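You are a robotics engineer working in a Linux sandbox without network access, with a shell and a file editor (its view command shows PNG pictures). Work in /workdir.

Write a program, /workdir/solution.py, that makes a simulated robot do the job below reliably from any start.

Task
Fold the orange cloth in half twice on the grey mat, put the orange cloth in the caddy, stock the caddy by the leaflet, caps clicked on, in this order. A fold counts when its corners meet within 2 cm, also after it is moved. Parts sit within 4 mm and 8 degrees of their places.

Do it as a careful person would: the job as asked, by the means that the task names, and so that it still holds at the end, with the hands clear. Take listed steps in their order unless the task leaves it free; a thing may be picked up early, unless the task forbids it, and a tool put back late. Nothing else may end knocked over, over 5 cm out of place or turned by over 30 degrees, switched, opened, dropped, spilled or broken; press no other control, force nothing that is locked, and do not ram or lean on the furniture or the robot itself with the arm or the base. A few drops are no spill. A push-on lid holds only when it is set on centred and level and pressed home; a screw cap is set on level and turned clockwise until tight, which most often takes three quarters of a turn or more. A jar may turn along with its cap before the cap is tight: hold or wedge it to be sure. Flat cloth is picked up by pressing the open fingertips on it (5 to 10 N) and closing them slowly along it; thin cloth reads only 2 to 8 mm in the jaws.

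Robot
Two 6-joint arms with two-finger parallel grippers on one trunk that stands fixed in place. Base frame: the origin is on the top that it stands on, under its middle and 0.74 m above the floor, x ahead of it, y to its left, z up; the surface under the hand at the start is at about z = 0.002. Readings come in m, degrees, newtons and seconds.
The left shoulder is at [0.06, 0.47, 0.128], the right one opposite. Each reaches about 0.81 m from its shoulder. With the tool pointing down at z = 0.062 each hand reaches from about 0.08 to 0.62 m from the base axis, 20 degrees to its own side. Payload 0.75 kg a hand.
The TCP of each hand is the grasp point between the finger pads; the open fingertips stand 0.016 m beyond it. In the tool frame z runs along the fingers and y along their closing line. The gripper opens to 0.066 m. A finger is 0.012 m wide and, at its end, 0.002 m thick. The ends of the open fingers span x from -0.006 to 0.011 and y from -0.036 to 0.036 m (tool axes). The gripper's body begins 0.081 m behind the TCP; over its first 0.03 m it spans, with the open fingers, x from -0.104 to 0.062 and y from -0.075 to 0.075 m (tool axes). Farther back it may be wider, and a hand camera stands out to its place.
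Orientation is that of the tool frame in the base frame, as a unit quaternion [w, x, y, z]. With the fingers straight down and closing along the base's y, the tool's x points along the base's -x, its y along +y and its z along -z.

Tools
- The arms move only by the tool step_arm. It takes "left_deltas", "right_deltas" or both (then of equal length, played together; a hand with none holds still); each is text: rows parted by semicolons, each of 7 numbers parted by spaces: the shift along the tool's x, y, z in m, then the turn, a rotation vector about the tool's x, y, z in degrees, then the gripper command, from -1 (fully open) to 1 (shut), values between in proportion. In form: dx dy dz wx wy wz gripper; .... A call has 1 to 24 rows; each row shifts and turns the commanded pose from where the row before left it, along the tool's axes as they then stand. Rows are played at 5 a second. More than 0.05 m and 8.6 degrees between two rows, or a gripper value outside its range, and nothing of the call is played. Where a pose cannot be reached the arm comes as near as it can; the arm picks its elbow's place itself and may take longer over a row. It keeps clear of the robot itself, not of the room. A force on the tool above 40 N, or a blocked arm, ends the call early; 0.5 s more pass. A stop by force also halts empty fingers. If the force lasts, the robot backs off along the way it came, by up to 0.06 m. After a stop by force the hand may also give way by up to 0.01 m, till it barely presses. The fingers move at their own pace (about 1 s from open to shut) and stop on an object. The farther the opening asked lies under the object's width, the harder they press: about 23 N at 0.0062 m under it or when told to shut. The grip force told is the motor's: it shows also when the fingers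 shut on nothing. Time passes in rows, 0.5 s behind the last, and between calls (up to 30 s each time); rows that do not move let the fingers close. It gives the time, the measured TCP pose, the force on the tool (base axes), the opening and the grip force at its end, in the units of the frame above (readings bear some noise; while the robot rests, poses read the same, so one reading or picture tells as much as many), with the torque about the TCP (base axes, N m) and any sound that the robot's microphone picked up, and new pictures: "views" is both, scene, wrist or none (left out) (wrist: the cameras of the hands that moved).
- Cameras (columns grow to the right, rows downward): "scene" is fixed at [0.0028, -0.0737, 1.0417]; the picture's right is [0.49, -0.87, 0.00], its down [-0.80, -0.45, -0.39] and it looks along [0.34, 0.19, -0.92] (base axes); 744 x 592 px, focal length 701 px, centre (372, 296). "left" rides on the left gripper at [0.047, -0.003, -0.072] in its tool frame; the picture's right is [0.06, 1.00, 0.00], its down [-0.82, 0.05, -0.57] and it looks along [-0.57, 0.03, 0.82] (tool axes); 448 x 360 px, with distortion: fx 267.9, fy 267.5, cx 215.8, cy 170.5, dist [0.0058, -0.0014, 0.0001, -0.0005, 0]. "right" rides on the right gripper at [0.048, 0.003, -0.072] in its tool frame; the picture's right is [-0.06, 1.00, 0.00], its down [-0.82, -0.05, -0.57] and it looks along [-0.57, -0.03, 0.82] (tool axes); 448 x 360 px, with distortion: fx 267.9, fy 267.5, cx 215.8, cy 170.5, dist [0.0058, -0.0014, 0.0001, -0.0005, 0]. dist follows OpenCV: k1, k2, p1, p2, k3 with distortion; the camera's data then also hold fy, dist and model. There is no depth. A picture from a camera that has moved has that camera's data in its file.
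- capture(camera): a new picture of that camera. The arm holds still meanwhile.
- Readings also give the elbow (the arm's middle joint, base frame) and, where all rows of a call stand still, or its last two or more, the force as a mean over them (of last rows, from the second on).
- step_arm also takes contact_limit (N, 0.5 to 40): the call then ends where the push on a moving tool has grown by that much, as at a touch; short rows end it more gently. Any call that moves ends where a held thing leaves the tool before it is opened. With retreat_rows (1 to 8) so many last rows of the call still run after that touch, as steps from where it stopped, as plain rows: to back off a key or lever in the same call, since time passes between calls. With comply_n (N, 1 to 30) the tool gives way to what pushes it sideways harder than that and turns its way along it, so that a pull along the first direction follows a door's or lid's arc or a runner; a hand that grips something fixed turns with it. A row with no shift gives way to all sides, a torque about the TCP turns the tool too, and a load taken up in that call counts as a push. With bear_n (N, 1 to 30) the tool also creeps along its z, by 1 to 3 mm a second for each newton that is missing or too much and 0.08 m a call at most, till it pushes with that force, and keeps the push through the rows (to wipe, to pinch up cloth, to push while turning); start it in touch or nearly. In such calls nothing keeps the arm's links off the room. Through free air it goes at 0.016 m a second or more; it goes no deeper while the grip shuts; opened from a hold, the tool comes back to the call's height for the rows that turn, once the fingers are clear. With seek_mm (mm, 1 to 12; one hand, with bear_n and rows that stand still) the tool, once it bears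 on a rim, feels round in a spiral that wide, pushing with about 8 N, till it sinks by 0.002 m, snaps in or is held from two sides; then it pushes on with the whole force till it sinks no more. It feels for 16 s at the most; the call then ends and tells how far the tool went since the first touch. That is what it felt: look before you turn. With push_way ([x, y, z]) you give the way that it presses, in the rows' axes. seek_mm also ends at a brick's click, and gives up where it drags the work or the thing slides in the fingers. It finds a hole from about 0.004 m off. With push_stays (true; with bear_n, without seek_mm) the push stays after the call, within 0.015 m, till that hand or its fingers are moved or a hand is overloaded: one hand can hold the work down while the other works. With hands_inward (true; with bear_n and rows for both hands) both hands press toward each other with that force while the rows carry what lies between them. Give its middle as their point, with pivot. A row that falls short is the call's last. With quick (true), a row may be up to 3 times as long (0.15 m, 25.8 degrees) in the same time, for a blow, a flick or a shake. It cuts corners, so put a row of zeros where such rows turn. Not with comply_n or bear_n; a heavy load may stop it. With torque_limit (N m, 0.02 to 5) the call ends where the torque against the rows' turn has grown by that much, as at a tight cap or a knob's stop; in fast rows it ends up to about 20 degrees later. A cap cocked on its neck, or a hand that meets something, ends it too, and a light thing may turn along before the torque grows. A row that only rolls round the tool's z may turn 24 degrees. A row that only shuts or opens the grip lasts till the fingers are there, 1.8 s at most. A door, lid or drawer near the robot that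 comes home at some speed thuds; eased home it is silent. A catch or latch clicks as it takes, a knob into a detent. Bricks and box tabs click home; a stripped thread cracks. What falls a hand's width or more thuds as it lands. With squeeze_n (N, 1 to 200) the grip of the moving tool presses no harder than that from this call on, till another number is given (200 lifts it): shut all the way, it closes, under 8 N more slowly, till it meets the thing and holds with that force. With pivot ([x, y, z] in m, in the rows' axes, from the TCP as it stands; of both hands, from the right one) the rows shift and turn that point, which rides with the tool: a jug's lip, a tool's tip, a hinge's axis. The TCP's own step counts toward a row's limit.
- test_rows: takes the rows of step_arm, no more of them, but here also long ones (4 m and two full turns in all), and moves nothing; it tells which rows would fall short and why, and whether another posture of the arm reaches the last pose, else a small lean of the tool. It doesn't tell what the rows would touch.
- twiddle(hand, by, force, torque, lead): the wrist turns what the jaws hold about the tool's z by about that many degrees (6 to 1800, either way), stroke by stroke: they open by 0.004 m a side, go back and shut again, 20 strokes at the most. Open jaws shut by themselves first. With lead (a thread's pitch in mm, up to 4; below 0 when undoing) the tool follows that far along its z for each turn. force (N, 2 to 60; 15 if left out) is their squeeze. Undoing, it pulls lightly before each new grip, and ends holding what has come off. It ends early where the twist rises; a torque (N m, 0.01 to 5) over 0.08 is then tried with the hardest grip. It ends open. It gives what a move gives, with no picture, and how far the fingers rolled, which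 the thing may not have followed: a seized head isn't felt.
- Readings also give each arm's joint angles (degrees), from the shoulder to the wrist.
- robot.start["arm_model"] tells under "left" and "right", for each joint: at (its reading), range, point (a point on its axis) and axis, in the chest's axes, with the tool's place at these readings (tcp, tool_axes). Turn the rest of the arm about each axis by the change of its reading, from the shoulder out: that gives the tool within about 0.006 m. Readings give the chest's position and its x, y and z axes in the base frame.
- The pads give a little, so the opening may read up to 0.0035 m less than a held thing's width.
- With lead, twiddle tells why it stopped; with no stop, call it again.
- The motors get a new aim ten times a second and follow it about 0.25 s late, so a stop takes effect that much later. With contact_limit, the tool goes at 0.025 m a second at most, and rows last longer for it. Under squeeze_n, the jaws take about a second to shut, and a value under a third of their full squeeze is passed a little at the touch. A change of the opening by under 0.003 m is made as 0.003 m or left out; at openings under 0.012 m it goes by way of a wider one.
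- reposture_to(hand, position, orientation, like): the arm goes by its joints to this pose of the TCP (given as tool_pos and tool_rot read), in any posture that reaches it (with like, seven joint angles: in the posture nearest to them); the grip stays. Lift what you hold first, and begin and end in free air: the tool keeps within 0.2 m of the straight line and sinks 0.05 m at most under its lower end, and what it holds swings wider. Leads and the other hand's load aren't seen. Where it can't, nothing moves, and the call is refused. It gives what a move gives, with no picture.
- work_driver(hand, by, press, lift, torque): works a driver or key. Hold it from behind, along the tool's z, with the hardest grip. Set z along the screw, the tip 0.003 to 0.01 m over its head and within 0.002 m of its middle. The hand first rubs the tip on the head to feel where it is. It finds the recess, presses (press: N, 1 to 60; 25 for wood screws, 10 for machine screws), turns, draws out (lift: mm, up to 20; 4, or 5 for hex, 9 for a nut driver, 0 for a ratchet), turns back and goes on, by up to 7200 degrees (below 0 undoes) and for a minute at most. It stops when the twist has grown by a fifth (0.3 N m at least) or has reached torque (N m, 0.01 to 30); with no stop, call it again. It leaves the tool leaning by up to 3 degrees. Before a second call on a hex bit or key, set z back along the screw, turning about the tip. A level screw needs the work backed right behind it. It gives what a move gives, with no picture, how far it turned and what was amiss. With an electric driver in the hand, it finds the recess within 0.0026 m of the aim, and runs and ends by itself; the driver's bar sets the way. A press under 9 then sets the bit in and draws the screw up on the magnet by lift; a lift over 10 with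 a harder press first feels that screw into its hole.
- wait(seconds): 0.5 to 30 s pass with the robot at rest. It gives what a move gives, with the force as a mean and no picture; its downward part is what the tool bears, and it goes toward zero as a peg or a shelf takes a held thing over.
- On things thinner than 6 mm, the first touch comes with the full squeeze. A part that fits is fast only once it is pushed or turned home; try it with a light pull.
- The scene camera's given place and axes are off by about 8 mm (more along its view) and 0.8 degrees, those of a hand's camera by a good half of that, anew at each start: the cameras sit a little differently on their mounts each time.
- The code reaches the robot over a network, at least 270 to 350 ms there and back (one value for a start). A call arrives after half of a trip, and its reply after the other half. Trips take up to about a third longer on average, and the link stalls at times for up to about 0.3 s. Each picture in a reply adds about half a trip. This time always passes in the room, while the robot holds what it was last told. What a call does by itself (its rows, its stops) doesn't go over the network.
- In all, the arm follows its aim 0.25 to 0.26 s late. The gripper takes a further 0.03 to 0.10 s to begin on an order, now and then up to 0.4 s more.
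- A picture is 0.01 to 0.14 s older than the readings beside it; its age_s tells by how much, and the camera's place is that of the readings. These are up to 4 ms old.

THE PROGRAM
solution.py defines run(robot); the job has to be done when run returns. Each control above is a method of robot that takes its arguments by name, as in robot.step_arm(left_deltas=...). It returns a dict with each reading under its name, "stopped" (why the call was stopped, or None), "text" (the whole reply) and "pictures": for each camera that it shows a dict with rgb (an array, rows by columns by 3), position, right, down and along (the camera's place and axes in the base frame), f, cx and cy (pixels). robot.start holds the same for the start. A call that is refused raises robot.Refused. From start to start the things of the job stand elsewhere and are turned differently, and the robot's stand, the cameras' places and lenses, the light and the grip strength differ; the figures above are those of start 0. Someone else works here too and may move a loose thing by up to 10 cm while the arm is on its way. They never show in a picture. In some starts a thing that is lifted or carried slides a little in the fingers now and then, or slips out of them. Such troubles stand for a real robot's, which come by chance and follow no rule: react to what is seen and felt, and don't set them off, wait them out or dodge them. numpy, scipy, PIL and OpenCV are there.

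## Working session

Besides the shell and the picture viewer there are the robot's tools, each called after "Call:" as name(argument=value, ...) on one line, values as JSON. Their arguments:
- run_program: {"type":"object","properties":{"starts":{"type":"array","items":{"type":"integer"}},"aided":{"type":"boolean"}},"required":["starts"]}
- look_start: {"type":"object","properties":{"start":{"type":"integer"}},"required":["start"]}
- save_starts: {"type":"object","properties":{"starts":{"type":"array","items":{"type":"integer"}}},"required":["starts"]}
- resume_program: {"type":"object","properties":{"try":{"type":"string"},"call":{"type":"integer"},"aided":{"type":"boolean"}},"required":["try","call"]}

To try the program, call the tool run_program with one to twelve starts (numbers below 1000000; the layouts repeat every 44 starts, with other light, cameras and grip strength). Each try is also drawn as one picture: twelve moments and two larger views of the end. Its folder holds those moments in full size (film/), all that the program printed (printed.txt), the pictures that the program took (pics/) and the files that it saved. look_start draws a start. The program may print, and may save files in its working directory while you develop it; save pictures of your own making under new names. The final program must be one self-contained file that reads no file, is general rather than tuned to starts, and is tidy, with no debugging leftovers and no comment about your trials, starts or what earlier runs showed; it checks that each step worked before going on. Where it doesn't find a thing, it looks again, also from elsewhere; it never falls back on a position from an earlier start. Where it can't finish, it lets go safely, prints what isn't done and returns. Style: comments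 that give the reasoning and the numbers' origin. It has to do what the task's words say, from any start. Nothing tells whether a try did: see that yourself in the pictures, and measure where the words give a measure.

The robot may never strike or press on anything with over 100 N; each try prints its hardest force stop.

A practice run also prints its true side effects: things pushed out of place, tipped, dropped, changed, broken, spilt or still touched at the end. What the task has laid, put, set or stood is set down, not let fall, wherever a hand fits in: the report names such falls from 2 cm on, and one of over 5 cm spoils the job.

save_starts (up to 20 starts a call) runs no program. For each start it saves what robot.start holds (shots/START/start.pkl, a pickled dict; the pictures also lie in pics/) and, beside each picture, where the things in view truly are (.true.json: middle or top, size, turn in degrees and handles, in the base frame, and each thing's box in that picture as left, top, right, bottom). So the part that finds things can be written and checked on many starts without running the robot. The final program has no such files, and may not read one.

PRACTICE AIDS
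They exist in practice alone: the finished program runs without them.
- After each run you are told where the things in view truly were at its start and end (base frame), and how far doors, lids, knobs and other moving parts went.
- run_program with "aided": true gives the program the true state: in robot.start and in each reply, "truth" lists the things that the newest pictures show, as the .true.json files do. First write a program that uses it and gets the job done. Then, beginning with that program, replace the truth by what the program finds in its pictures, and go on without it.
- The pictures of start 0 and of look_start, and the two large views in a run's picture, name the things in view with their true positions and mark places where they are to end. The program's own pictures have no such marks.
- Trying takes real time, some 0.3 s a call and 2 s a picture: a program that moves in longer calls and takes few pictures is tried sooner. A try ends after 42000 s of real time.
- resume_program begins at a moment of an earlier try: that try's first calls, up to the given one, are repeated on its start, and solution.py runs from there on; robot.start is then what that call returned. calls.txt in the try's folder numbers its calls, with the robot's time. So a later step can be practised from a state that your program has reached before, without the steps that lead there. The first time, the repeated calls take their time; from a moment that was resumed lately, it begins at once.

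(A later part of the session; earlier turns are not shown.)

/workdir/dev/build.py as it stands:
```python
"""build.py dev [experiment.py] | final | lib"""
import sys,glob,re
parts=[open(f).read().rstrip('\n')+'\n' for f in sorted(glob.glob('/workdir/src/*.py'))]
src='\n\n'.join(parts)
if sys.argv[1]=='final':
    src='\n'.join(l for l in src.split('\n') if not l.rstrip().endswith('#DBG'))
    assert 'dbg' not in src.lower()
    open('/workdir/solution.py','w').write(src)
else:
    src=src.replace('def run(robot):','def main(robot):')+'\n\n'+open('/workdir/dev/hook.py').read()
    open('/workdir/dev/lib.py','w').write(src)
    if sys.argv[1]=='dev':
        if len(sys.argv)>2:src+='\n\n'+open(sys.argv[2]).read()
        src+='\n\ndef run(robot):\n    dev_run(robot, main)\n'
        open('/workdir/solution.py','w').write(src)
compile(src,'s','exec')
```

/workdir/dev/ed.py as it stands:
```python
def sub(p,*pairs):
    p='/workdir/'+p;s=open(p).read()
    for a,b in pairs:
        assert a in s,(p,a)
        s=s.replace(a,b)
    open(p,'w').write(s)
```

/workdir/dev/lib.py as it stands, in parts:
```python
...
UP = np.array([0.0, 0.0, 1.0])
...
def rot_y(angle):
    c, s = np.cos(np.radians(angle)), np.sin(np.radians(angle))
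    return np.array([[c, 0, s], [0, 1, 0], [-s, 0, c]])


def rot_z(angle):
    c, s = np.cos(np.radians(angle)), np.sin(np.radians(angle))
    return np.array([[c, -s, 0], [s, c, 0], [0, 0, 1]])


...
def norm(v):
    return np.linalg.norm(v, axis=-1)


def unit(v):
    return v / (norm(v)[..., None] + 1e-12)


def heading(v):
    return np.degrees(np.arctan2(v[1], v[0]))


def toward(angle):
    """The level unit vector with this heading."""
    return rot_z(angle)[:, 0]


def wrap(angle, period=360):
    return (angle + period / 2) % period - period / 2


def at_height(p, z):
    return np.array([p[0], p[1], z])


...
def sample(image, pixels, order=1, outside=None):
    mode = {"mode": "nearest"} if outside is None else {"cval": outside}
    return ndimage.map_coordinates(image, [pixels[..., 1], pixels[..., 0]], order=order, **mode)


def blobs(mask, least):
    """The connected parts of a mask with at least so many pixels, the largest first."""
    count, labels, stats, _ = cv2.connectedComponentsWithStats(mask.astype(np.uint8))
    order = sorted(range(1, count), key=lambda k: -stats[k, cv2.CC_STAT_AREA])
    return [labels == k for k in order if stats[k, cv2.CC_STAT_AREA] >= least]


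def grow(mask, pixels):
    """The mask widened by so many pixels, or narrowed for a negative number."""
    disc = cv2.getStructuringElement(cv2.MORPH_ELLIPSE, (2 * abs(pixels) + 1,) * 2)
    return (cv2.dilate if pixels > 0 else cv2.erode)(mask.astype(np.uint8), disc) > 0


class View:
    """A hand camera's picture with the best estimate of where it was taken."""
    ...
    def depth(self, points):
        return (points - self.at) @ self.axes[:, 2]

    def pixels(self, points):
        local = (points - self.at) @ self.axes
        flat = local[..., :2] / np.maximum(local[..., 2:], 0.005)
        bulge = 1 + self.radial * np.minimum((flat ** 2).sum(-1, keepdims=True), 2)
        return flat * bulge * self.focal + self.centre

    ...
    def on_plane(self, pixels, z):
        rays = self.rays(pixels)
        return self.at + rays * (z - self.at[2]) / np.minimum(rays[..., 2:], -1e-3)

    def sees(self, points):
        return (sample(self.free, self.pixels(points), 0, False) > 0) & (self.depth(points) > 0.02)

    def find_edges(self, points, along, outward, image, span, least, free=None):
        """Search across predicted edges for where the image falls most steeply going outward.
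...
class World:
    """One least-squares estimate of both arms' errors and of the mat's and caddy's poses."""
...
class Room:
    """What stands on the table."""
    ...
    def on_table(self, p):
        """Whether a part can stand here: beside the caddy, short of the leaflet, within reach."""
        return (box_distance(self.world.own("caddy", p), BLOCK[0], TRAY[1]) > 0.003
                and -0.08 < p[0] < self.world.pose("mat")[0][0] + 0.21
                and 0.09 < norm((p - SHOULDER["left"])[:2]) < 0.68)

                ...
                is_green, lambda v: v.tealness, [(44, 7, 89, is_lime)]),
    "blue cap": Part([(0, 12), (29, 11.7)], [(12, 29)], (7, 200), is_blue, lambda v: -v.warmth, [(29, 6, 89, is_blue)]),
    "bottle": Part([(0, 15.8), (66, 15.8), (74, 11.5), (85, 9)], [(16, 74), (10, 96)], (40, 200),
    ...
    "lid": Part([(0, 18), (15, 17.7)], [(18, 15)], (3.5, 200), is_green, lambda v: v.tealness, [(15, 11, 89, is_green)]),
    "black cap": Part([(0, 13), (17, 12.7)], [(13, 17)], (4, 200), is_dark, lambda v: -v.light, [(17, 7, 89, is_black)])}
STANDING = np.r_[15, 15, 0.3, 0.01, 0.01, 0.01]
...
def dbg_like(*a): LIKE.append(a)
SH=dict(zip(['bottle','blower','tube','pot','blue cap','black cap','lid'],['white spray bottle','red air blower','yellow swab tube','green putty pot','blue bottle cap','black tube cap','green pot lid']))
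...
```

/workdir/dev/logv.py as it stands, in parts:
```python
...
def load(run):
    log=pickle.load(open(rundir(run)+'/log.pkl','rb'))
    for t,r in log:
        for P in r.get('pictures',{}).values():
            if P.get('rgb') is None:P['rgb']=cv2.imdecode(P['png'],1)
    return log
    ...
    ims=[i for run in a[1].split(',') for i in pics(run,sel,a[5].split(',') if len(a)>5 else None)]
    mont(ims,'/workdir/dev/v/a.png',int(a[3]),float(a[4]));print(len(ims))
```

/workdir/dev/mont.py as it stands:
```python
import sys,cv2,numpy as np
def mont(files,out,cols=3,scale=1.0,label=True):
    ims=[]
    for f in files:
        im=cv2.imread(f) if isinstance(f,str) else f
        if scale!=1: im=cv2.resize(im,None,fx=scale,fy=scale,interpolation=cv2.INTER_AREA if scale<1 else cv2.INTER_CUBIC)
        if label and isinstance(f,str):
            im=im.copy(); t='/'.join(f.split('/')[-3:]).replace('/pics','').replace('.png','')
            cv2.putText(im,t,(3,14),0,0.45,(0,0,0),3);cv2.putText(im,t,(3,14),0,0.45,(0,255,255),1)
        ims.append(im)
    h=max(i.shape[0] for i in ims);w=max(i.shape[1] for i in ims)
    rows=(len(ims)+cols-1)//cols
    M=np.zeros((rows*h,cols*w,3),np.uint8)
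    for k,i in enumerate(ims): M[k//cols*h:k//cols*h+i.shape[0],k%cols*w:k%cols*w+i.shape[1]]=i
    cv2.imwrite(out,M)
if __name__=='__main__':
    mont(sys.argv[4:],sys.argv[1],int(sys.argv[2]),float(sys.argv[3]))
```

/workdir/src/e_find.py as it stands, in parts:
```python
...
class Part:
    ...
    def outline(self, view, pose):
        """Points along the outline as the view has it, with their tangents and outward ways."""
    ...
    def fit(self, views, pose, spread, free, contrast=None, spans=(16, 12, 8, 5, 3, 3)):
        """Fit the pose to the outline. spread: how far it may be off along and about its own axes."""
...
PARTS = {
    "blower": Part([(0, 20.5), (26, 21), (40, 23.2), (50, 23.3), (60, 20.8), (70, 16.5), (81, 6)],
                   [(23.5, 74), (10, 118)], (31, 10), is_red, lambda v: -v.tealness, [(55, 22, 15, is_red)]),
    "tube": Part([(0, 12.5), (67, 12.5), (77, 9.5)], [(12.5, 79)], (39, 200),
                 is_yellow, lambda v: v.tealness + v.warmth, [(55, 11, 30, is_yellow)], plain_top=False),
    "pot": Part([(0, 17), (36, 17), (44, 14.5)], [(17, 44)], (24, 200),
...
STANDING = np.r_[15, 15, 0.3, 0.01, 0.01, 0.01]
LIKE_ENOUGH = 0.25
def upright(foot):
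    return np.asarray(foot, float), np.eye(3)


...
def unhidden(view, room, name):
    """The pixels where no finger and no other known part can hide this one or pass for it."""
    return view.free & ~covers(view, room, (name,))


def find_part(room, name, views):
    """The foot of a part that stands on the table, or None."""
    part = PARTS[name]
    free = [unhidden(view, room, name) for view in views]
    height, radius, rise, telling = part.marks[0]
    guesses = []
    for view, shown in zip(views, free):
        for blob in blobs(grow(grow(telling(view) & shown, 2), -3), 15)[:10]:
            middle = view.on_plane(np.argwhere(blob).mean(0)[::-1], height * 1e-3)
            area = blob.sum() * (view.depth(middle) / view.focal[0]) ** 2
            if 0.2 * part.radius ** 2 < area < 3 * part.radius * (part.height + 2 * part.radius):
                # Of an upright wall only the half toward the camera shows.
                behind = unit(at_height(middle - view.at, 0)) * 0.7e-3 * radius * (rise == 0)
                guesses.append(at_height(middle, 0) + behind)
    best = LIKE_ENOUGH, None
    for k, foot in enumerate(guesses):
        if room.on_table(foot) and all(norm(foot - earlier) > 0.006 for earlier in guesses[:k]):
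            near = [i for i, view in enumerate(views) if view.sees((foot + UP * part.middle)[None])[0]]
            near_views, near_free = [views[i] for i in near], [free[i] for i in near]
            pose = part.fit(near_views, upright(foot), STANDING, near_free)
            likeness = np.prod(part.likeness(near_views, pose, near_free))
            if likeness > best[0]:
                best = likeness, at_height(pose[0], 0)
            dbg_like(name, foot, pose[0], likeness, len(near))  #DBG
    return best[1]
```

Call:
run_program(starts=[88,91,93,96,99,104], aided=true)

```text
start 88: the program ran to its end; ended at 406 s after 138 calls; force stops 0; side effects: none; picture: runs/142_start88/film.png
truly, at the start (base frame, m): orange cloth middle [0.381, -0.173, 0.019], its own corners [[0.276, -0.209, 0.003], [0.348, -0.218, 0.003], [0.462, -0.253, 0.005], [0.412, -0.032, 0.004]], 42% lying open; grey mat top [0.375, -0.195, 0.002], turned -90.0 degrees; caddy top [0.446, 0.15, 0.004], turned -90.0 degrees; white spray bottle middle [0.246, 0.084, 0.048], turned -31.0 degrees; red air blower middle [0.496, 0.309, 0.059], turned -15.0 degrees; yellow swab tube middle [0.184, 0.092, 0.039], turned -4.0 degrees; green putty pot middle [0.306, 0.296, 0.022], turned 154.0 degrees; blue bottle cap middle [0.372, 0.416, 0.015], turned -125.0 degrees; black tube cap middle [0.277, 0.429, 0.009], turned 158.0 degrees; green pot lid middle [0.203, 0.375, 0.008], turned 68.0 degrees; teal cleaning caddy middle [0.415, 0.15, 0.017], turned -90.0 degrees; leaflet middle [0.644, 0.235, 0.133], turned -90.0 degrees
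truly, at the end (base frame, m): orange cloth middle [0.381, -0.173, 0.019], its own corners [[0.276, -0.209, 0.003], [0.348, -0.218, 0.003], [0.462, -0.253, 0.005], [0.412, -0.032, 0.004]], 42% lying open; caddy top [0.446, 0.15, 0.004], turned -90.0 degrees; white spray bottle middle [0.254, -0.026, 0.018], turned -106.0 degrees; red air blower middle [0.544, 0.266, 0.044], turned -47.0 degrees; yellow swab tube middle [0.11, 0.138, 0.013], turned 54.0 degrees; green putty pot middle [0.279, 0.34, 0.017], turned -148.0 degrees; blue bottle cap middle [0.287, 0.383, 0.015], turned -126.0 degrees; black tube cap middle [0.203, 0.415, 0.009], turned 31.0 degrees; green pot lid middle [0.228, 0.329, 0.008], turned 63.0 degrees; yellow data lead middle [0.33, -0.503, 0.002]; red data lead middle [0.233, -0.503, 0.002]; yellow data plug middle [0.306, -0.595, 0.004], turned 90.0 degrees; blue data lead middle [0.427, -0.503, 0.002]; teal cleaning caddy middle [0.415, 0.15, 0.017], turned -90.0 degrees; yellow data plug middle [0.354, -0.595, 0.004], turned 90.0 degrees; blue data plug middle [0.403, -0.595, 0.004], turned 90.0 degrees

start 91: the program ran to its end; ended at 418 s after 138 calls; force stops 1, the hardest at 40 N; side effects: none; picture: runs/142_start91/film.png
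truly, at the start (base frame, m): orange cloth middle [0.403, -0.126, 0.019], its own corners [[0.294, -0.099, 0.003], [0.356, -0.157, 0.003], [0.468, -0.224, 0.005], [0.468, -0.012, 0.004]], 37% lying open; caddy top [0.446, 0.2, 0.004], turned -90.0 degrees; white spray bottle middle [0.4, 0.433, 0.048], turned 146.0 degrees; red air blower middle [0.142, 0.165, 0.059], turned -32.0 degrees; yellow swab tube middle [0.227, 0.153, 0.039], turned -153.0 degrees; green putty pot middle [0.025, 0.302, 0.022], turned -145.0 degrees; blue bottle cap middle [0.314, 0.337, 0.015], turned 52.0 degrees; black tube cap middle [0.206, 0.402, 0.009], turned -45.0 degrees; green pot lid middle [0.246, 0.295, 0.008], turned -62.0 degrees; leaflet middle [0.644, 0.285, 0.133], turned -90.0 degrees; teal cleaning caddy middle [0.415, 0.2, 0.017], turned -90.0 degrees
truly, at the end (base frame, m): orange cloth middle [0.403, -0.126, 0.019], its own corners [[0.294, -0.099, 0.003], [0.356, -0.157, 0.003], [0.468, -0.224, 0.005], [0.468, -0.012, 0.004]], 37% lying open; grey mat top [0.375, -0.145, 0.002], turned -90.0 degrees; caddy top [0.446, 0.2, 0.004], turned -90.0 degrees; white spray bottle middle [0.386, 0.443, 0.048], turned 148.0 degrees; red air blower middle [0.244, 0.08, 0.024], turned 80.0 degrees; yellow swab tube middle [0.227, 0.154, 0.013], turned -136.0 degrees; green putty pot middle [0.021, 0.327, 0.022], turned -142.0 degrees; blue bottle cap middle [0.44, 0.327, 0.015], turned -171.0 degrees; black tube cap middle [0.261, 0.33, 0.009], turned 104.0 degrees; green pot lid middle [0.246, 0.295, 0.008], turned -62.0 degrees; teal cleaning caddy middle [0.415, 0.2, 0.017], turned -90.0 degrees; red data lead middle [0.233, -0.453, 0.002]; yellow data lead middle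 [0.33, -0.453, 0.002]; red data plug middle [0.257, -0.545, 0.004], turned 90.0 degrees; yellow data plug middle [0.306, -0.545, 0.004], turned 90.0 degrees; yellow data plug middle [0.354, -0.545, 0.004], turned 90.0 degrees

start 93: the program ran to its end; ended at 425 s after 144 calls; force stops 0; side effects: none; picture: runs/142_start93/film.png
truly, at the start (base frame, m): orange cloth middle [0.409, -0.186, 0.019], its own corners [[0.304, -0.223, 0.003], [0.385, -0.245, 0.003], [0.477, -0.261, 0.003], [0.405, -0.045, 0.004]], 36% lying open; grey mat top [0.375, -0.195, 0.002], turned -90.0 degrees; caddy top [0.446, 0.15, 0.004], turned -90.0 degrees; white spray bottle middle [0.244, 0.242, 0.048], turned 36.0 degrees; red air blower middle [0.126, 0.255, 0.059], turned 9.0 degrees; yellow swab tube middle [0.368, 0.372, 0.039], turned 106.0 degrees; green putty pot middle [0.124, -0.021, 0.022], turned -134.0 degrees; blue bottle cap middle [0.388, 0.309, 0.015], turned 91.0 degrees; black tube cap middle [0.239, 0.339, 0.009], turned 135.0 degrees; green pot lid middle [0.335, 0.313, 0.008], turned 176.0 degrees; teal cleaning caddy middle [0.415, 0.15, 0.017], turned -90.0 degrees; leaflet middle [0.644, 0.235, 0.133], turned -90.0 degrees
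truly, at the end (base frame, m): orange cloth middle [0.409, -0.186, 0.019], its own corners [[0.304, -0.223, 0.003], [0.385, -0.245, 0.003], [0.477, -0.261, 0.003], [0.405, -0.045, 0.004]], 36% lying open; grey mat top [0.375, -0.195, 0.002], turned -90.0 degrees; white spray bottle middle [0.223, 0.273, 0.016], turned 39.0 degrees; red air blower middle [0.118, 0.271, 0.059], turned 12.0 degrees; yellow swab tube middle [0.321, 0.401, 0.013], turned 62.0 degrees; green putty pot middle [0.17, -0.024, 0.017], turned -89.0 degrees; blue bottle cap middle [0.39, 0.272, 0.012], turned 0.0 degrees; black tube cap middle [0.285, 0.391, 0.009], turned 171.0 degrees; green pot lid middle [0.254, 0.299, 0.008], turned -92.0 degrees; teal cleaning caddy middle [0.415, 0.15, 0.017], turned -90.0 degrees; red data lead middle [0.233, -0.503, 0.002]; yellow data lead middle [0.33, -0.503, 0.002]; red data plug middle [0.257, -0.595, 0.004], turned 90.0 degrees; yellow data plug middle [0.306, -0.595, 0.004], turned 90.0 degrees; blue data lead middle [0.427, -0.503, 0.002]; red data plug middle [0.209, -0.595, 0.004], turned 90.0 degrees

start 96: the program ran to its end; ended at 405 s after 141 calls; force stops 0; side effects: none; picture: runs/142_start96/film.png
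truly, at the start (base frame, m): orange cloth middle [0.424, -0.127, 0.02], its own corners [[0.327, -0.078, 0.004], [0.379, -0.15, 0.003], [0.483, -0.235, 0.007], [0.49, -0.014, 0.004]], 37% lying open; grey mat top [0.375, -0.095, 0.002], turned -90.0 degrees; caddy top [0.446, 0.25, 0.004], turned -90.0 degrees; white spray bottle middle [0.117, 0.15, 0.048], turned 85.0 degrees; red air blower middle [0.337, 0.418, 0.059], turned -103.0 degrees; yellow swab tube middle [0.229, 0.344, 0.039], turned -78.0 degrees; green putty pot middle [0.199, 0.255, 0.022], turned 10.0 degrees; blue bottle cap middle [0.461, 0.497, 0.015], turned -143.0 degrees; black tube cap middle [0.469, 0.409, 0.009], turned 55.0 degrees; green pot lid middle [0.038, 0.28, 0.008], turned 52.0 degrees; blue data plug middle [0.403, -0.495, 0.004], turned 90.0 degrees; yellow data plug middle [0.354, -0.495, 0.004], turned 90.0 degrees; blue data plug middle [0.451, -0.495, 0.004], turned 90.0 degrees; blue data lead middle [0.427, -0.403, 0.002]; yellow data plug middle [0.306, -0.495, 0.004], turned 90.0 degrees; yellow data lead middle [0.33, -0.403, 0.002]
truly, at the end (base frame, m): orange cloth middle [0.424, -0.127, 0.02], its own corners [[0.327, -0.078, 0.004], [0.379, -0.15, 0.003], [0.483, -0.235, 0.007], [0.49, -0.014, 0.004]], 37% lying open; grey mat top [0.375, -0.095, 0.002], turned -90.0 degrees; caddy top [0.446, 0.25, 0.004], turned -90.0 degrees; white spray bottle middle [0.034, 0.103, 0.016], turned 137.0 degrees; red air blower middle [0.233, 0.446, 0.023], turned -100.0 degrees; yellow swab tube middle [0.194, 0.374, 0.013], turned -139.0 degrees; green putty pot middle [0.232, 0.218, 0.017], turned 38.0 degrees; blue bottle cap middle [0.427, 0.492, 0.012], turned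 -83.0 degrees; green pot lid middle [0.078, 0.336, 0.008], turned -69.0 degrees; red data plug middle [0.257, -0.495, 0.004], turned 90.0 degrees; yellow data plug middle [0.306, -0.495, 0.004], turned 90.0 degrees; red data lead middle [0.233, -0.403, 0.002]; yellow data lead middle [0.33, -0.403, 0.002]; red data plug middle [0.209, -0.495, 0.004], turned 90.0 degrees; yellow data plug middle [0.354, -0.495, 0.004], turned 90.0 degrees; blue data plug middle [0.403, -0.495, 0.004], turned 90.0 degrees

start 99: the program ran to its end; ended at 425 s after 144 calls; force stops 0; side effects: none; picture: runs/142_start99/film.png
truly, at the start (base frame, m): orange cloth middle [0.409, -0.131, 0.02], its own corners [[0.308, -0.095, 0.003], [0.364, -0.155, 0.003], [0.497, -0.216, 0.004], [0.466, -0.018, 0.004]], 35% lying open; grey mat top [0.375, -0.145, 0.002], turned -90.0 degrees; white spray bottle middle [0.214, 0.332, 0.048], turned -147.0 degrees; red air blower middle [0.145, 0.156, 0.059], turned -89.0 degrees; yellow swab tube middle [0.223, 0.4, 0.039], turned -37.0 degrees; green putty pot middle [0.228, 0.173, 0.022], turned 97.0 degrees; blue bottle cap middle [0.42, 0.369, 0.015], turned -100.0 degrees; black tube cap middle [0.226, 0.266, 0.009], turned -104.0 degrees; green pot lid middle [0.219, 0.099, 0.008], turned 111.0 degrees; teal cleaning caddy middle [0.415, 0.2, 0.017], turned -90.0 degrees; leaflet middle [0.644, 0.285, 0.133], turned -90.0 degrees
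truly, at the end (base frame, m): orange cloth middle [0.409, -0.131, 0.02], its own corners [[0.308, -0.095, 0.003], [0.364, -0.155, 0.003], [0.497, -0.216, 0.004], [0.466, -0.018, 0.004]], 35% lying open; grey mat top [0.375, -0.145, 0.002], turned -90.0 degrees; caddy top [0.446, 0.2, 0.004], turned -90.0 degrees; white spray bottle middle [0.213, 0.35, 0.048], turned -160.0 degrees; red air blower middle [0.2, 0.042, 0.026], turned 2.0 degrees; green putty pot middle [0.234, 0.201, 0.022], turned 101.0 degrees; black tube cap middle [0.206, 0.321, 0.009], turned 130.0 degrees; green pot lid middle [0.135, 0.083, 0.008], turned 69.0 degrees; yellow data lead middle [0.33, -0.453, 0.002]; red data lead middle [0.233, -0.453, 0.002]; yellow data plug middle [0.306, -0.545, 0.004], turned 90.0 degrees; yellow data plug middle [0.354, -0.545, 0.004], turned 90.0 degrees; blue data lead middle [0.427, -0.453, 0.002]; blue data plug middle [0.403, -0.545, 0.004], turned 90.0 degrees; blue data plug middle [0.451, -0.545, 0.004], turned 90.0 degrees; teal cleaning caddy middle [0.415, 0.2, 0.017], turned -90.0 degrees

start 104: the program ran to its end; ended at 429 s after 146 calls; force stops 0; side effects: none; picture: runs/142_start104/film.png
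truly, at the start (base frame, m): orange cloth middle [0.408, -0.164, 0.02], its own corners [[0.301, -0.169, 0.004], [0.377, -0.2, 0.003], [0.516, -0.221, 0.005], [0.405, -0.029, 0.004]], 39% lying open; grey mat top [0.375, -0.195, 0.002], turned -90.0 degrees; caddy top [0.446, 0.15, 0.004], turned -90.0 degrees; white spray bottle middle [0.178, 0.119, 0.048], turned -115.0 degrees; red air blower middle [0.194, 0.211, 0.059], turned 159.0 degrees; yellow swab tube middle [0.373, 0.363, 0.039], turned 39.0 degrees; green putty pot middle [0.124, -0.024, 0.022], turned -55.0 degrees; blue bottle cap middle [0.482, 0.393, 0.015], turned 54.0 degrees; black tube cap middle [0.297, 0.325, 0.009], turned -130.0 degrees; green pot lid middle [0.182, 0.293, 0.008], turned -73.0 degrees; teal cleaning caddy middle [0.415, 0.15, 0.017], turned -90.0 degrees; leaflet middle [0.644, 0.235, 0.133], turned -90.0 degrees
truly, at the end (base frame, m): orange cloth middle [0.408, -0.164, 0.02], its own corners [[0.301, -0.169, 0.004], [0.377, -0.2, 0.003], [0.516, -0.221, 0.005], [0.405, -0.029, 0.004]], 39% lying open; caddy top [0.446, 0.15, 0.004], turned -90.0 degrees; white spray bottle middle [0.189, 0.08, 0.016], turned -155.0 degrees; red air blower middle [0.185, 0.181, 0.059], turned 163.0 degrees; yellow swab tube middle [0.416, 0.361, 0.013], turned 96.0 degrees; green putty pot middle [0.147, -0.021, 0.022], turned -57.0 degrees; blue bottle cap middle [0.291, 0.339, 0.012], turned 161.0 degrees; black tube cap middle [0.26, 0.393, 0.009], turned -174.0 degrees; green pot lid middle [0.217, 0.332, 0.008], turned 157.0 degrees; yellow data lead middle [0.33, -0.503, 0.002]; red data lead middle [0.233, -0.503, 0.002]; yellow data plug middle [0.306, -0.595, 0.004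], turned 90.0 degrees; red data plug middle [0.257, -0.595, 0.004], turned 90.0 degrees; blue data lead middle [0.427, -0.503, 0.002]; yellow data plug middle [0.354, -0.595, 0.004], turned 90.0 degrees; red data plug middle [0.209, -0.595, 0.004], turned 90.0 degrees
```

```bash
cd /workdir; python - <<'E'
import sys;sys.path.insert(0,'dev')
from logv import *
ims=[]
for s in (88,91,93,96,99,104):
    L=load(f'142_start{s}');T={}
    for t,r in L:
        if t.startswith(('round','else','close')):
            for q in r.get('truth',[]):T[q['name']]=q
    print(s,[(n.split()[-1] if 'cap' not in n else n.split()[0],q['tilt']) for n,q in T.items() if n.split()[0] in('white','red','yellow','green','blue','black') and 'data' not in n])
    for n in('blue cap','black cap','lid','pot'):
        P=[r['pictures']['left']['rgb'] for t,r in L if t=='close '+n and 'left' in r.get('pictures',{})]
        for p in P[:2]:
            im=cv2.resize(np.ascontiguousarray(p[110:230,156:276,::-1]),(240,240),interpolation=cv2.INTER_CUBIC);cv2.putText(im,str(s),(3,20),0,.7,(0,255,255),2);ims.append(im)
mont(ims,'dev/v/a.png',8,.8)
E
```

```text
88 [('bottle', 90), ('blower', 64), ('tube', 90), ('pot', 90), ('blue', 0), ('black', 180), ('lid', 0), ('hood', 0)]
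91 [('bottle', 0), ('blower', 90), ('tube', 90), ('pot', 0), ('blue', 0), ('black', 0), ('lid', 0), ('hood', 0)]
93 [('bottle', 90), ('blower', 0), ('tube', 90), ('pot', 90), ('blue', 90), ('black', 180), ('lid', 180)]
96 [('bottle', 90), ('blower', 90), ('tube', 90), ('pot', 90), ('blue', 90), ('black', 88), ('lid', 180)]
99 [('bottle', 0), ('blower', 90), ('tube', 90), ('pot', 0), ('blue', 90), ('black', 180), ('lid', 180), ('hood', 0)]
104 [('bottle', 90), ('blower', 0), ('tube', 90), ('pot', 0), ('blue', 90), ('black', 180), ('lid', 180)]
```

View /workdir/dev/v/a.png

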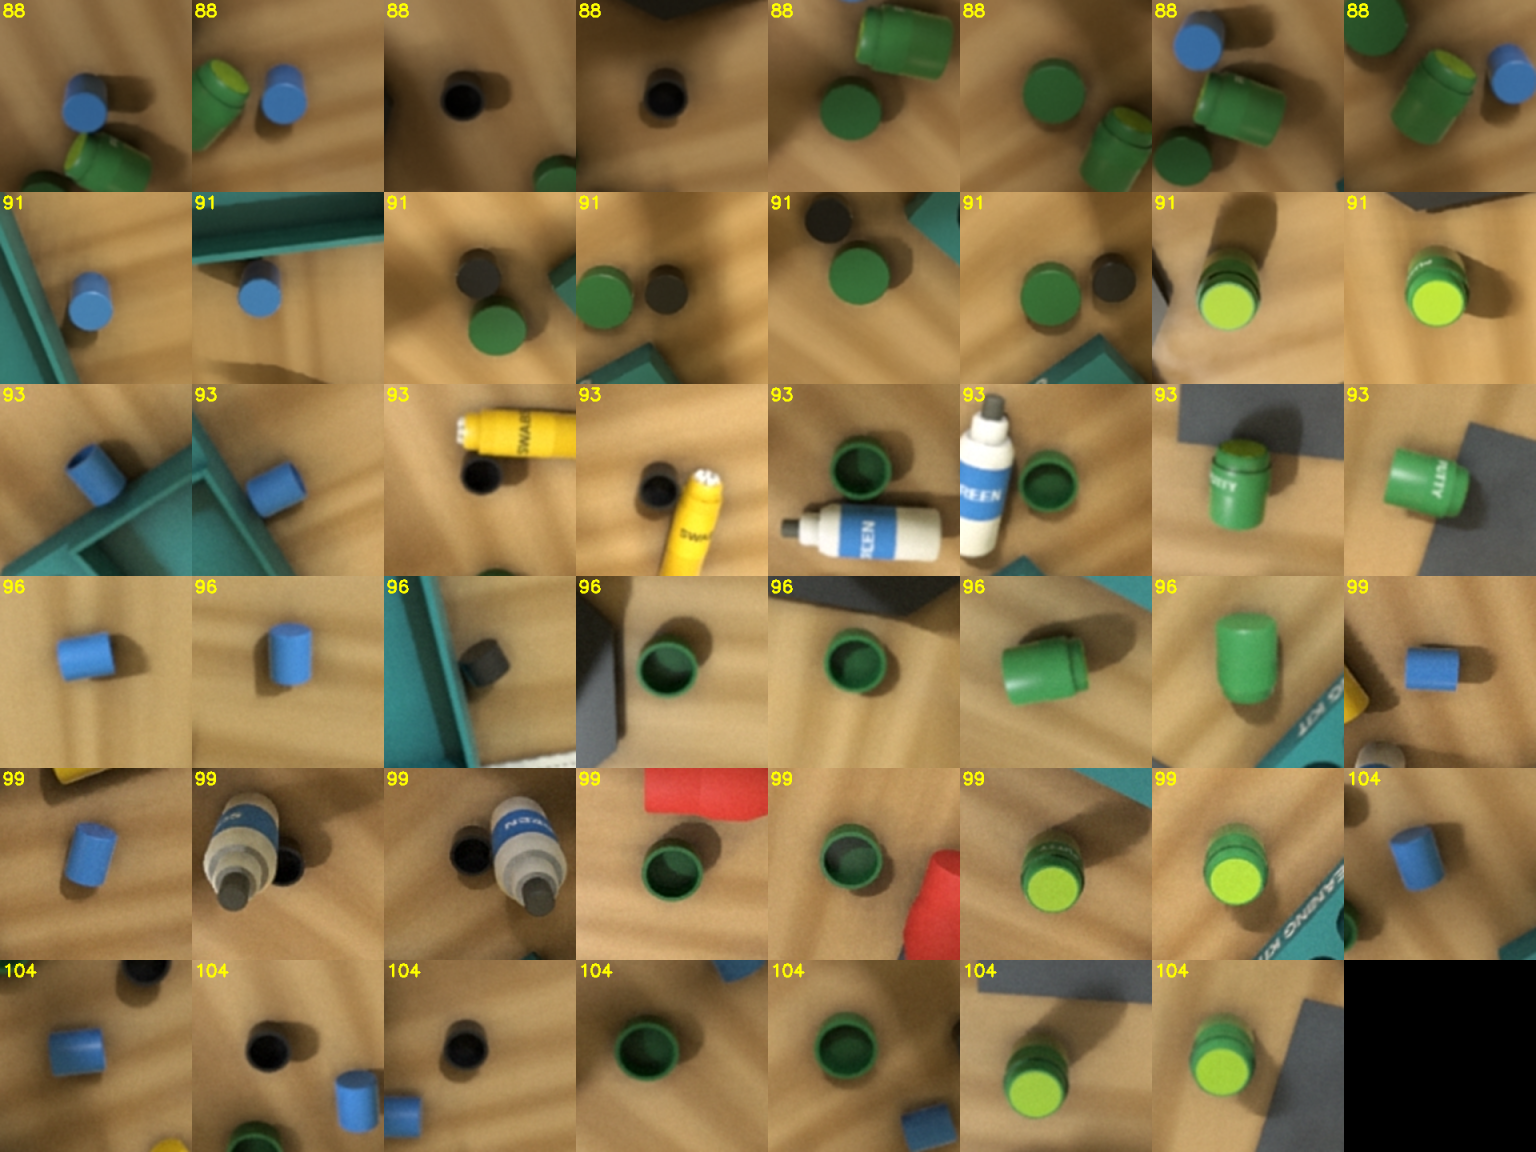

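```bash
cd /workdir && cp -r src dev/src_141 && python - <<'E'
import sys;sys.path.insert(0,'dev')
from ed import sub
s=open('src/e_find.py').read()
i=s.index('def find_part(room, name, views):')
s=s[:i]+'''def likely_places(room, part, views, free):
    """Places on the table under patches of the part's telling colour."""
    height, radius, rise, telling = part.marks[0]
    places = []
    for view, shown in zip(views, free):
        for blob in blobs(grow(grow(telling(view) & shown, 2), -3), 15)[:10]:
            middle = view.on_plane(np.argwhere(blob).mean(0)[::-1], height * 1e-3)
            area = blob.sum() * (view.depth(middle) / view.focal[0]) ** 2
            if 0.2 * part.radius ** 2 < area < 3 * part.radius * (part.height + 2 * part.radius):
                # Of an upright wall only the half toward the camera shows.
                behind = unit(at_height(middle - view.at, 0)) * 0.7e-3 * radius * (rise == 0)
                places.append(at_height(middle, 0) + behind)
    return [p for k, p in enumerate(places)
            if room.on_table(p) and all(norm(p - earlier) > 0.006 for earlier in places[:k])]


def find_part(room, name, views):
    """The foot of a part that stands on the table, or None."""
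    part = PARTS[name]
    free = [unhidden(view, room, name) for view in views]
    best = LIKE_ENOUGH, None
    for foot in likely_places(room, part, views, free):
        near = [i for i, view in enumerate(views) if view.sees((foot + UP * part.middle)[None])[0]]
        near_views, near_free = [views[i] for i in near], [free[i] for i in near]
        pose = part.fit(near_views, upright(foot), STANDING, near_free)
        likeness = np.prod(part.likeness(near_views, pose, near_free))
        if likeness > best[0]:
            best = likeness, at_height(pose[0], 0)
        dbg_like(name, foot, pose[0], likeness, len(near))  #DBG
    return best[1]
'''
open('dev/e_find_new.py','w').write(s)
E
python dev/build.py lib; cat > dev/dropset.py <<'E'
import sys,glob,pickle;sys.path.insert(0,'/workdir/dev')
from replay import *
def dropset(s,run='142'):
    L=load(f'{run}_start{s}');k,w,a,e=pickle.load(open(glob.glob(f'/workdir/runs/{run}_start{s}/state_dropped*')[0],'rb'));W=World();vars(W).update(w)
    T={};V={}
    for t,r in L:
        if t.startswith(('round','else','close')):
            for q in r.get('truth',[]):T[q['name']]=q
            if 'left' in r.get('pictures',{}):V.setdefault(t,[]).append(View(r,'left',W))
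    p,R=W.pose('mat');A=rot_z(wrap(heading(R[:,0])-90,180));m=next(q for t,r in L for q in r.get('truth',[]) if q['name']=='grey mat')
    tr={n:(at_height(p+A@(np.array(T[v]['centre'])-m['top']),T[v]['centre'][2]),T[v]['tilt']) for n,v in SH.items()}
    return W,V,tr
E
cat > dev/t25.py <<'E'
from dropset import *
from multiprocessing import Pool
import time
LYING=np.r_[2,15,15,15,2,.01]
def lying(part,middle,way):
    R=rot_z(way)@rot_y(90);return at_height(middle,part.radius)-R[:,2]*part.middle,R
def edged(part,views,pose,free):
    met=shown=0
    for v,f in zip(views,free):
        at,al,out=part.outline(v,pose);i,found,nrm=v.find_edges(at,al,out,part.contrast(v),3,.1,f)
        met+=np.exp(-(((v.pixels(at[i])-found)*nrm).sum(1)/1.2)**2).sum();shown+=sample(f,v.pixels(at),0,False).sum()
    return met/(shown+5)
def hollow(part,views,foot):
    ring=np.array([toward(a) for a in range(0,360,15)]);o=[]
    for v in views:
        rim=np.max([sample(v.light,v.pixels(foot+UP*part.height+ring*(part.radius-d))) for d in(.001,.0017)],0);inn=sample(v.light,v.pixels(foot+UP*part.height+ring*part.radius*.55))
        o.append(np.median(rim-inn))
    return np.round(o,2)
def one(s):
    W,V,tr=dropset(s);out=[]
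    for n,part in PARTS.items():
        room=Room(W);room.feet={m:at_height(c,0) for m,(c,t) in tr.items() if m!=n and t in(0,180)}
        views=V['close '+n];free=[unhidden(v,room,n) for v in views];c,t=tr[n];res=[];t0=time.time()
        c0=c+[.004,-.003,0]
        for way in [None,*range(0,360,30)]:
            pose=part.fit(views,upright(at_height(c0,0)),STANDING,free) if way is None else part.fit(views,lying(part,c0,way),LYING,free)
            a,b=part.likeness(views,pose,free);e=edged(part,views,pose,free);res.append((a*b*e,a,b,e,heading(pose[1][:,2]),norm((pose[0]+pose[1][:,2]*part.height/2-c)[:2])*1e3,pose))
        u=res[0];l=max(res[1:],key=lambda r:r[0]);o=max([r for r in res[1:] if abs(wrap(r[4]-l[4]))>120],key=lambda r:r[0])
        out.append('%-9s %3d t%3d v%d up %.2f (%.2f %.2f %.2f) ly %.2f (%.2f %.2f %.2f) h%4d d%2d rev %.2f %.1fs %s'%(n,s,t,len(views),*u[:4],*l[:6],o[0],time.time()-t0,hollow(part,views,u[6][0]) if part.height<.03 and t in(0,180) else ''))
    return out
if __name__=='__main__':
    with Pool(2) as p:print('\n'.join(sorted(sum(p.map(one,(88,91,93,96,99,104)),[]))))
E
cd dev && python t25.py
```

```text
multiprocessing.pool.RemoteTraceback: 
"""
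Traceback (most recent call last):
  File "/workdir/dev/t25.py", line 23, in one
    views=V['close '+n];free=[unhidden(v,room,n) for v in views];c,t=tr[n];res=[];t0=time.time()
          ~^^^^^^^^^^^^
KeyError: 'close blower'
"""

The above exception was the direct cause of the following exception:

Traceback (most recent call last):
  File "/workdir/dev/t25.py", line 32, in <module>
    with Pool(2) as p:print('\n'.join(sorted(sum(p.map(one,(88,91,93,96,99,104)),[]))))
                                                 ~~~~~^^^^^^^^^^^^^^^^^^^^^^^^^^
KeyError: 'close blower'
```

```bash
cd /workdir/dev && sed -i "s/views=V\['close '+n\];/views=V.get('close '+n,[])+[v for v in V['round'] if v.sees(tr[n][0][None])[0]][:2];/" t25.py && python t25.py
```

```text
black cap  88 t180 v5 up 0.16 (0.72 0.89 0.25) ly 0.16 (0.80 0.53 0.38) h -18 d 3 rev 0.11 0.6s [1.53 1.23 0.79 1.5  1.23]
black cap  91 t  0 v5 up 0.34 (0.78 0.79 0.55) ly 0.13 (0.90 0.40 0.36) h  97 d 3 rev 0.12 0.6s [0.   0.1  0.08 0.03 0.15]
black cap  93 t180 v5 up 0.17 (0.77 0.73 0.31) ly 0.15 (0.80 0.44 0.43) h 161 d 3 rev 0.04 0.6s [0.8  0.93 0.7  0.82 1.17]
black cap  96 t 88 v3 up 0.23 (0.74 0.87 0.36) ly 0.29 (0.78 0.76 0.49) h 115 d 3 rev 0.00 0.3s 
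black cap  99 t180 v5 up 0.33 (0.83 0.81 0.49) ly 0.20 (0.93 0.65 0.34) h  -8 d 4 rev 0.17 0.5s [0.58 1.05 1.61 0.82 0.12]
black cap 104 t180 v5 up 0.21 (0.80 0.87 0.31) ly 0.20 (0.85 0.59 0.41) h 159 d 3 rev 0.12 0.6s [0.94 1.25 0.87 1.06 1.36]
blower     88 t 64 v2 up 0.17 (0.71 0.91 0.26) ly 0.54 (0.97 0.93 0.59) h -56 d 2 rev 0.36 0.3s 
blower     91 t 90 v5 up 0.06 (0.53 0.97 0.12) ly 0.76 (0.99 0.97 0.79) h -11 d 1 rev 0.30 0.7s 
blower     93 t  0 v4 up 0.52 (0.90 0.96 0.60) ly 0.14 (0.61 0.96 0.24) h-152 d11 rev 0.11 0.5s 
blower     96 t 90 v5 up 0.07 (0.63 0.95 0.12) ly 0.63 (0.99 0.97 0.65) h 171 d 3 rev 0.23 0.7s 
blower     99 t 90 v5 up 0.02 (0.33 0.88 0.06) ly 0.73 (0.99 0.96 0.76) h -88 d 1 rev 0.20 0.7s 
blower    104 t  0 v5 up 0.54 (0.90 0.96 0.62) ly 0.14 (0.62 0.96 0.24) h-144 d 9 rev 0.12 0.7s 
blue cap   88 t  0 v5 up 0.41 (0.76 0.99 0.55) ly 0.06 (0.51 0.55 0.21) h 156 d 4 rev 0.00 0.6s [-0.01 -0.01 -0.04 -0.02 -0.01]
blue cap   91 t  0 v4 up 0.57 (0.82 0.99 0.70) ly 0.13 (0.68 0.62 0.32) h 154 d 2 rev 0.00 0.5s [-0.01 -0.01 -0.04 -0.  ]
blue cap   93 t 90 v5 up 0.15 (0.78 0.91 0.22) ly 0.56 (0.95 0.84 0.71) h  90 d 3 rev 0.06 0.6s 
blue cap   96 t 90 v4 up 0.20 (0.83 0.88 0.28) ly 0.62 (0.99 0.76 0.83) h-171 d 3 rev 0.00 0.5s 
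blue cap   99 t 90 v5 up 0.17 (0.75 0.88 0.25) ly 0.56 (0.99 0.73 0.77) h 152 d 2 rev 0.00 0.6s 
blue cap  104 t 90 v5 up 0.30 (0.93 0.95 0.35) ly 0.58 (0.96 0.91 0.66) h-109 d 3 rev 0.07 0.6s 
bottle     88 t 90 v5 up 0.01 (0.21 0.45 0.12) ly 0.02 (0.21 0.61 0.16) h -97 d 7 rev 0.01 0.6s 
bottle     91 t  0 v5 up 0.42 (0.90 0.90 0.52) ly 0.01 (0.37 0.21 0.09) h  91 d11 rev 0.00 0.6s 
bottle     93 t 90 v5 up 0.03 (0.36 0.40 0.23) ly 0.53 (0.89 0.97 0.62) h 128 d 2 rev 0.39 0.6s 
bottle     96 t 90 v5 up 0.02 (0.33 0.42 0.15) ly 0.39 (0.86 0.95 0.48) h-132 d 3 rev 0.25 0.6s 
bottle     99 t  0 v5 up 0.36 (0.79 0.91 0.50) ly 0.01 (0.39 0.24 0.12) h-116 d 5 rev 0.01 0.6s 
bottle    104 t 90 v5 up 0.01 (0.35 0.20 0.16) ly 0.53 (0.93 0.96 0.60) h -64 d 2 rev 0.06 0.6s 
lid        88 t  0 v5 up 0.52 (0.99 0.99 0.53) ly 0.25 (0.79 0.91 0.35) h-148 d 3 rev 0.25 0.6s [-0.01 -0.   -0.05 -0.07 -0.05]
lid        91 t  0 v5 up 0.54 (0.99 0.99 0.56) ly 0.28 (0.81 0.96 0.36) h  66 d 3 rev 0.27 0.6s [-0.    0.01 -0.   -0.02 -0.06]
lid        93 t180 v5 up 0.49 (0.99 0.99 0.50) ly 0.31 (0.76 0.95 0.42) h  65 d 3 rev 0.30 0.6s [0.7  0.6  0.63 0.57 0.47]
lid        96 t180 v4 up 0.36 (0.99 0.99 0.37) ly 0.29 (0.84 0.95 0.37) h  40 d 0 rev 0.26 0.4s [0.2  0.54 0.75 1.01]
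lid        99 t180 v5 up 0.37 (0.89 0.99 0.42) ly 0.34 (0.84 0.98 0.41) h  36 d 1 rev 0.30 0.6s [0.41 0.38 0.72 0.71 0.63]
lid       104 t180 v5 up 0.39 (0.99 0.94 0.42) ly 0.26 (0.74 0.90 0.39) h  27 d 3 rev 0.25 0.6s [0.69 0.72 0.59 0.18 0.88]
pot        88 t 90 v5 up 0.00 (0.70 0.00 0.23) ly 0.55 (0.99 0.85 0.65) h 123 d 3 rev 0.33 0.6s 
pot        91 t  0 v4 up 0.41 (0.98 0.99 0.43) ly 0.08 (0.53 0.76 0.20) h  46 d 5 rev 0.00 0.5s 
pot        93 t 90 v5 up 0.00 (0.66 0.00 0.16) ly 0.53 (0.94 0.93 0.61) h   0 d 1 rev 0.03 0.6s 
pot        96 t 90 v5 up 0.00 (0.77 0.00 0.26) ly 0.06 (0.60 0.39 0.26) h  26 d 6 rev 0.04 0.6s 
pot        99 t  0 v5 up 0.50 (0.96 0.99 0.53) ly 0.02 (0.57 0.21 0.20) h-154 d 6 rev 0.00 0.6s 
pot       104 t  0 v5 up 0.42 (0.97 0.99 0.44) ly 0.06 (0.74 0.34 0.24) h  65 d 3 rev 0.00 0.6s 
tube       88 t 90 v5 up 0.02 (0.31 0.43 0.11) ly 0.58 (0.96 0.97 0.62) h 142 d 4 rev 0.56 0.5s 
tube       91 t 90 v5 up 0.04 (0.39 0.77 0.14) ly 0.49 (0.95 0.97 0.53) h -45 d 1 rev 0.48 0.5s 
tube       93 t 90 v5 up 0.05 (0.41 0.67 0.17) ly 0.57 (0.99 0.97 0.59) h 152 d 4 rev 0.45 0.5s 
tube       96 t 90 v5 up 0.04 (0.35 0.80 0.15) ly 0.36 (0.79 0.97 0.47) h 130 d 3 rev 0.34 0.5s 
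tube       99 t 90 v5 up 0.06 (0.40 0.76 0.19) ly 0.42 (0.74 0.97 0.58) h -85 d 3 rev 0.40 0.5s 
tube      104 t 90 v5 up 0.03 (0.34 0.69 0.14) ly 0.49 (0.92 0.97 0.55) h   5 d 4 rev 0.41 0.5s 
```

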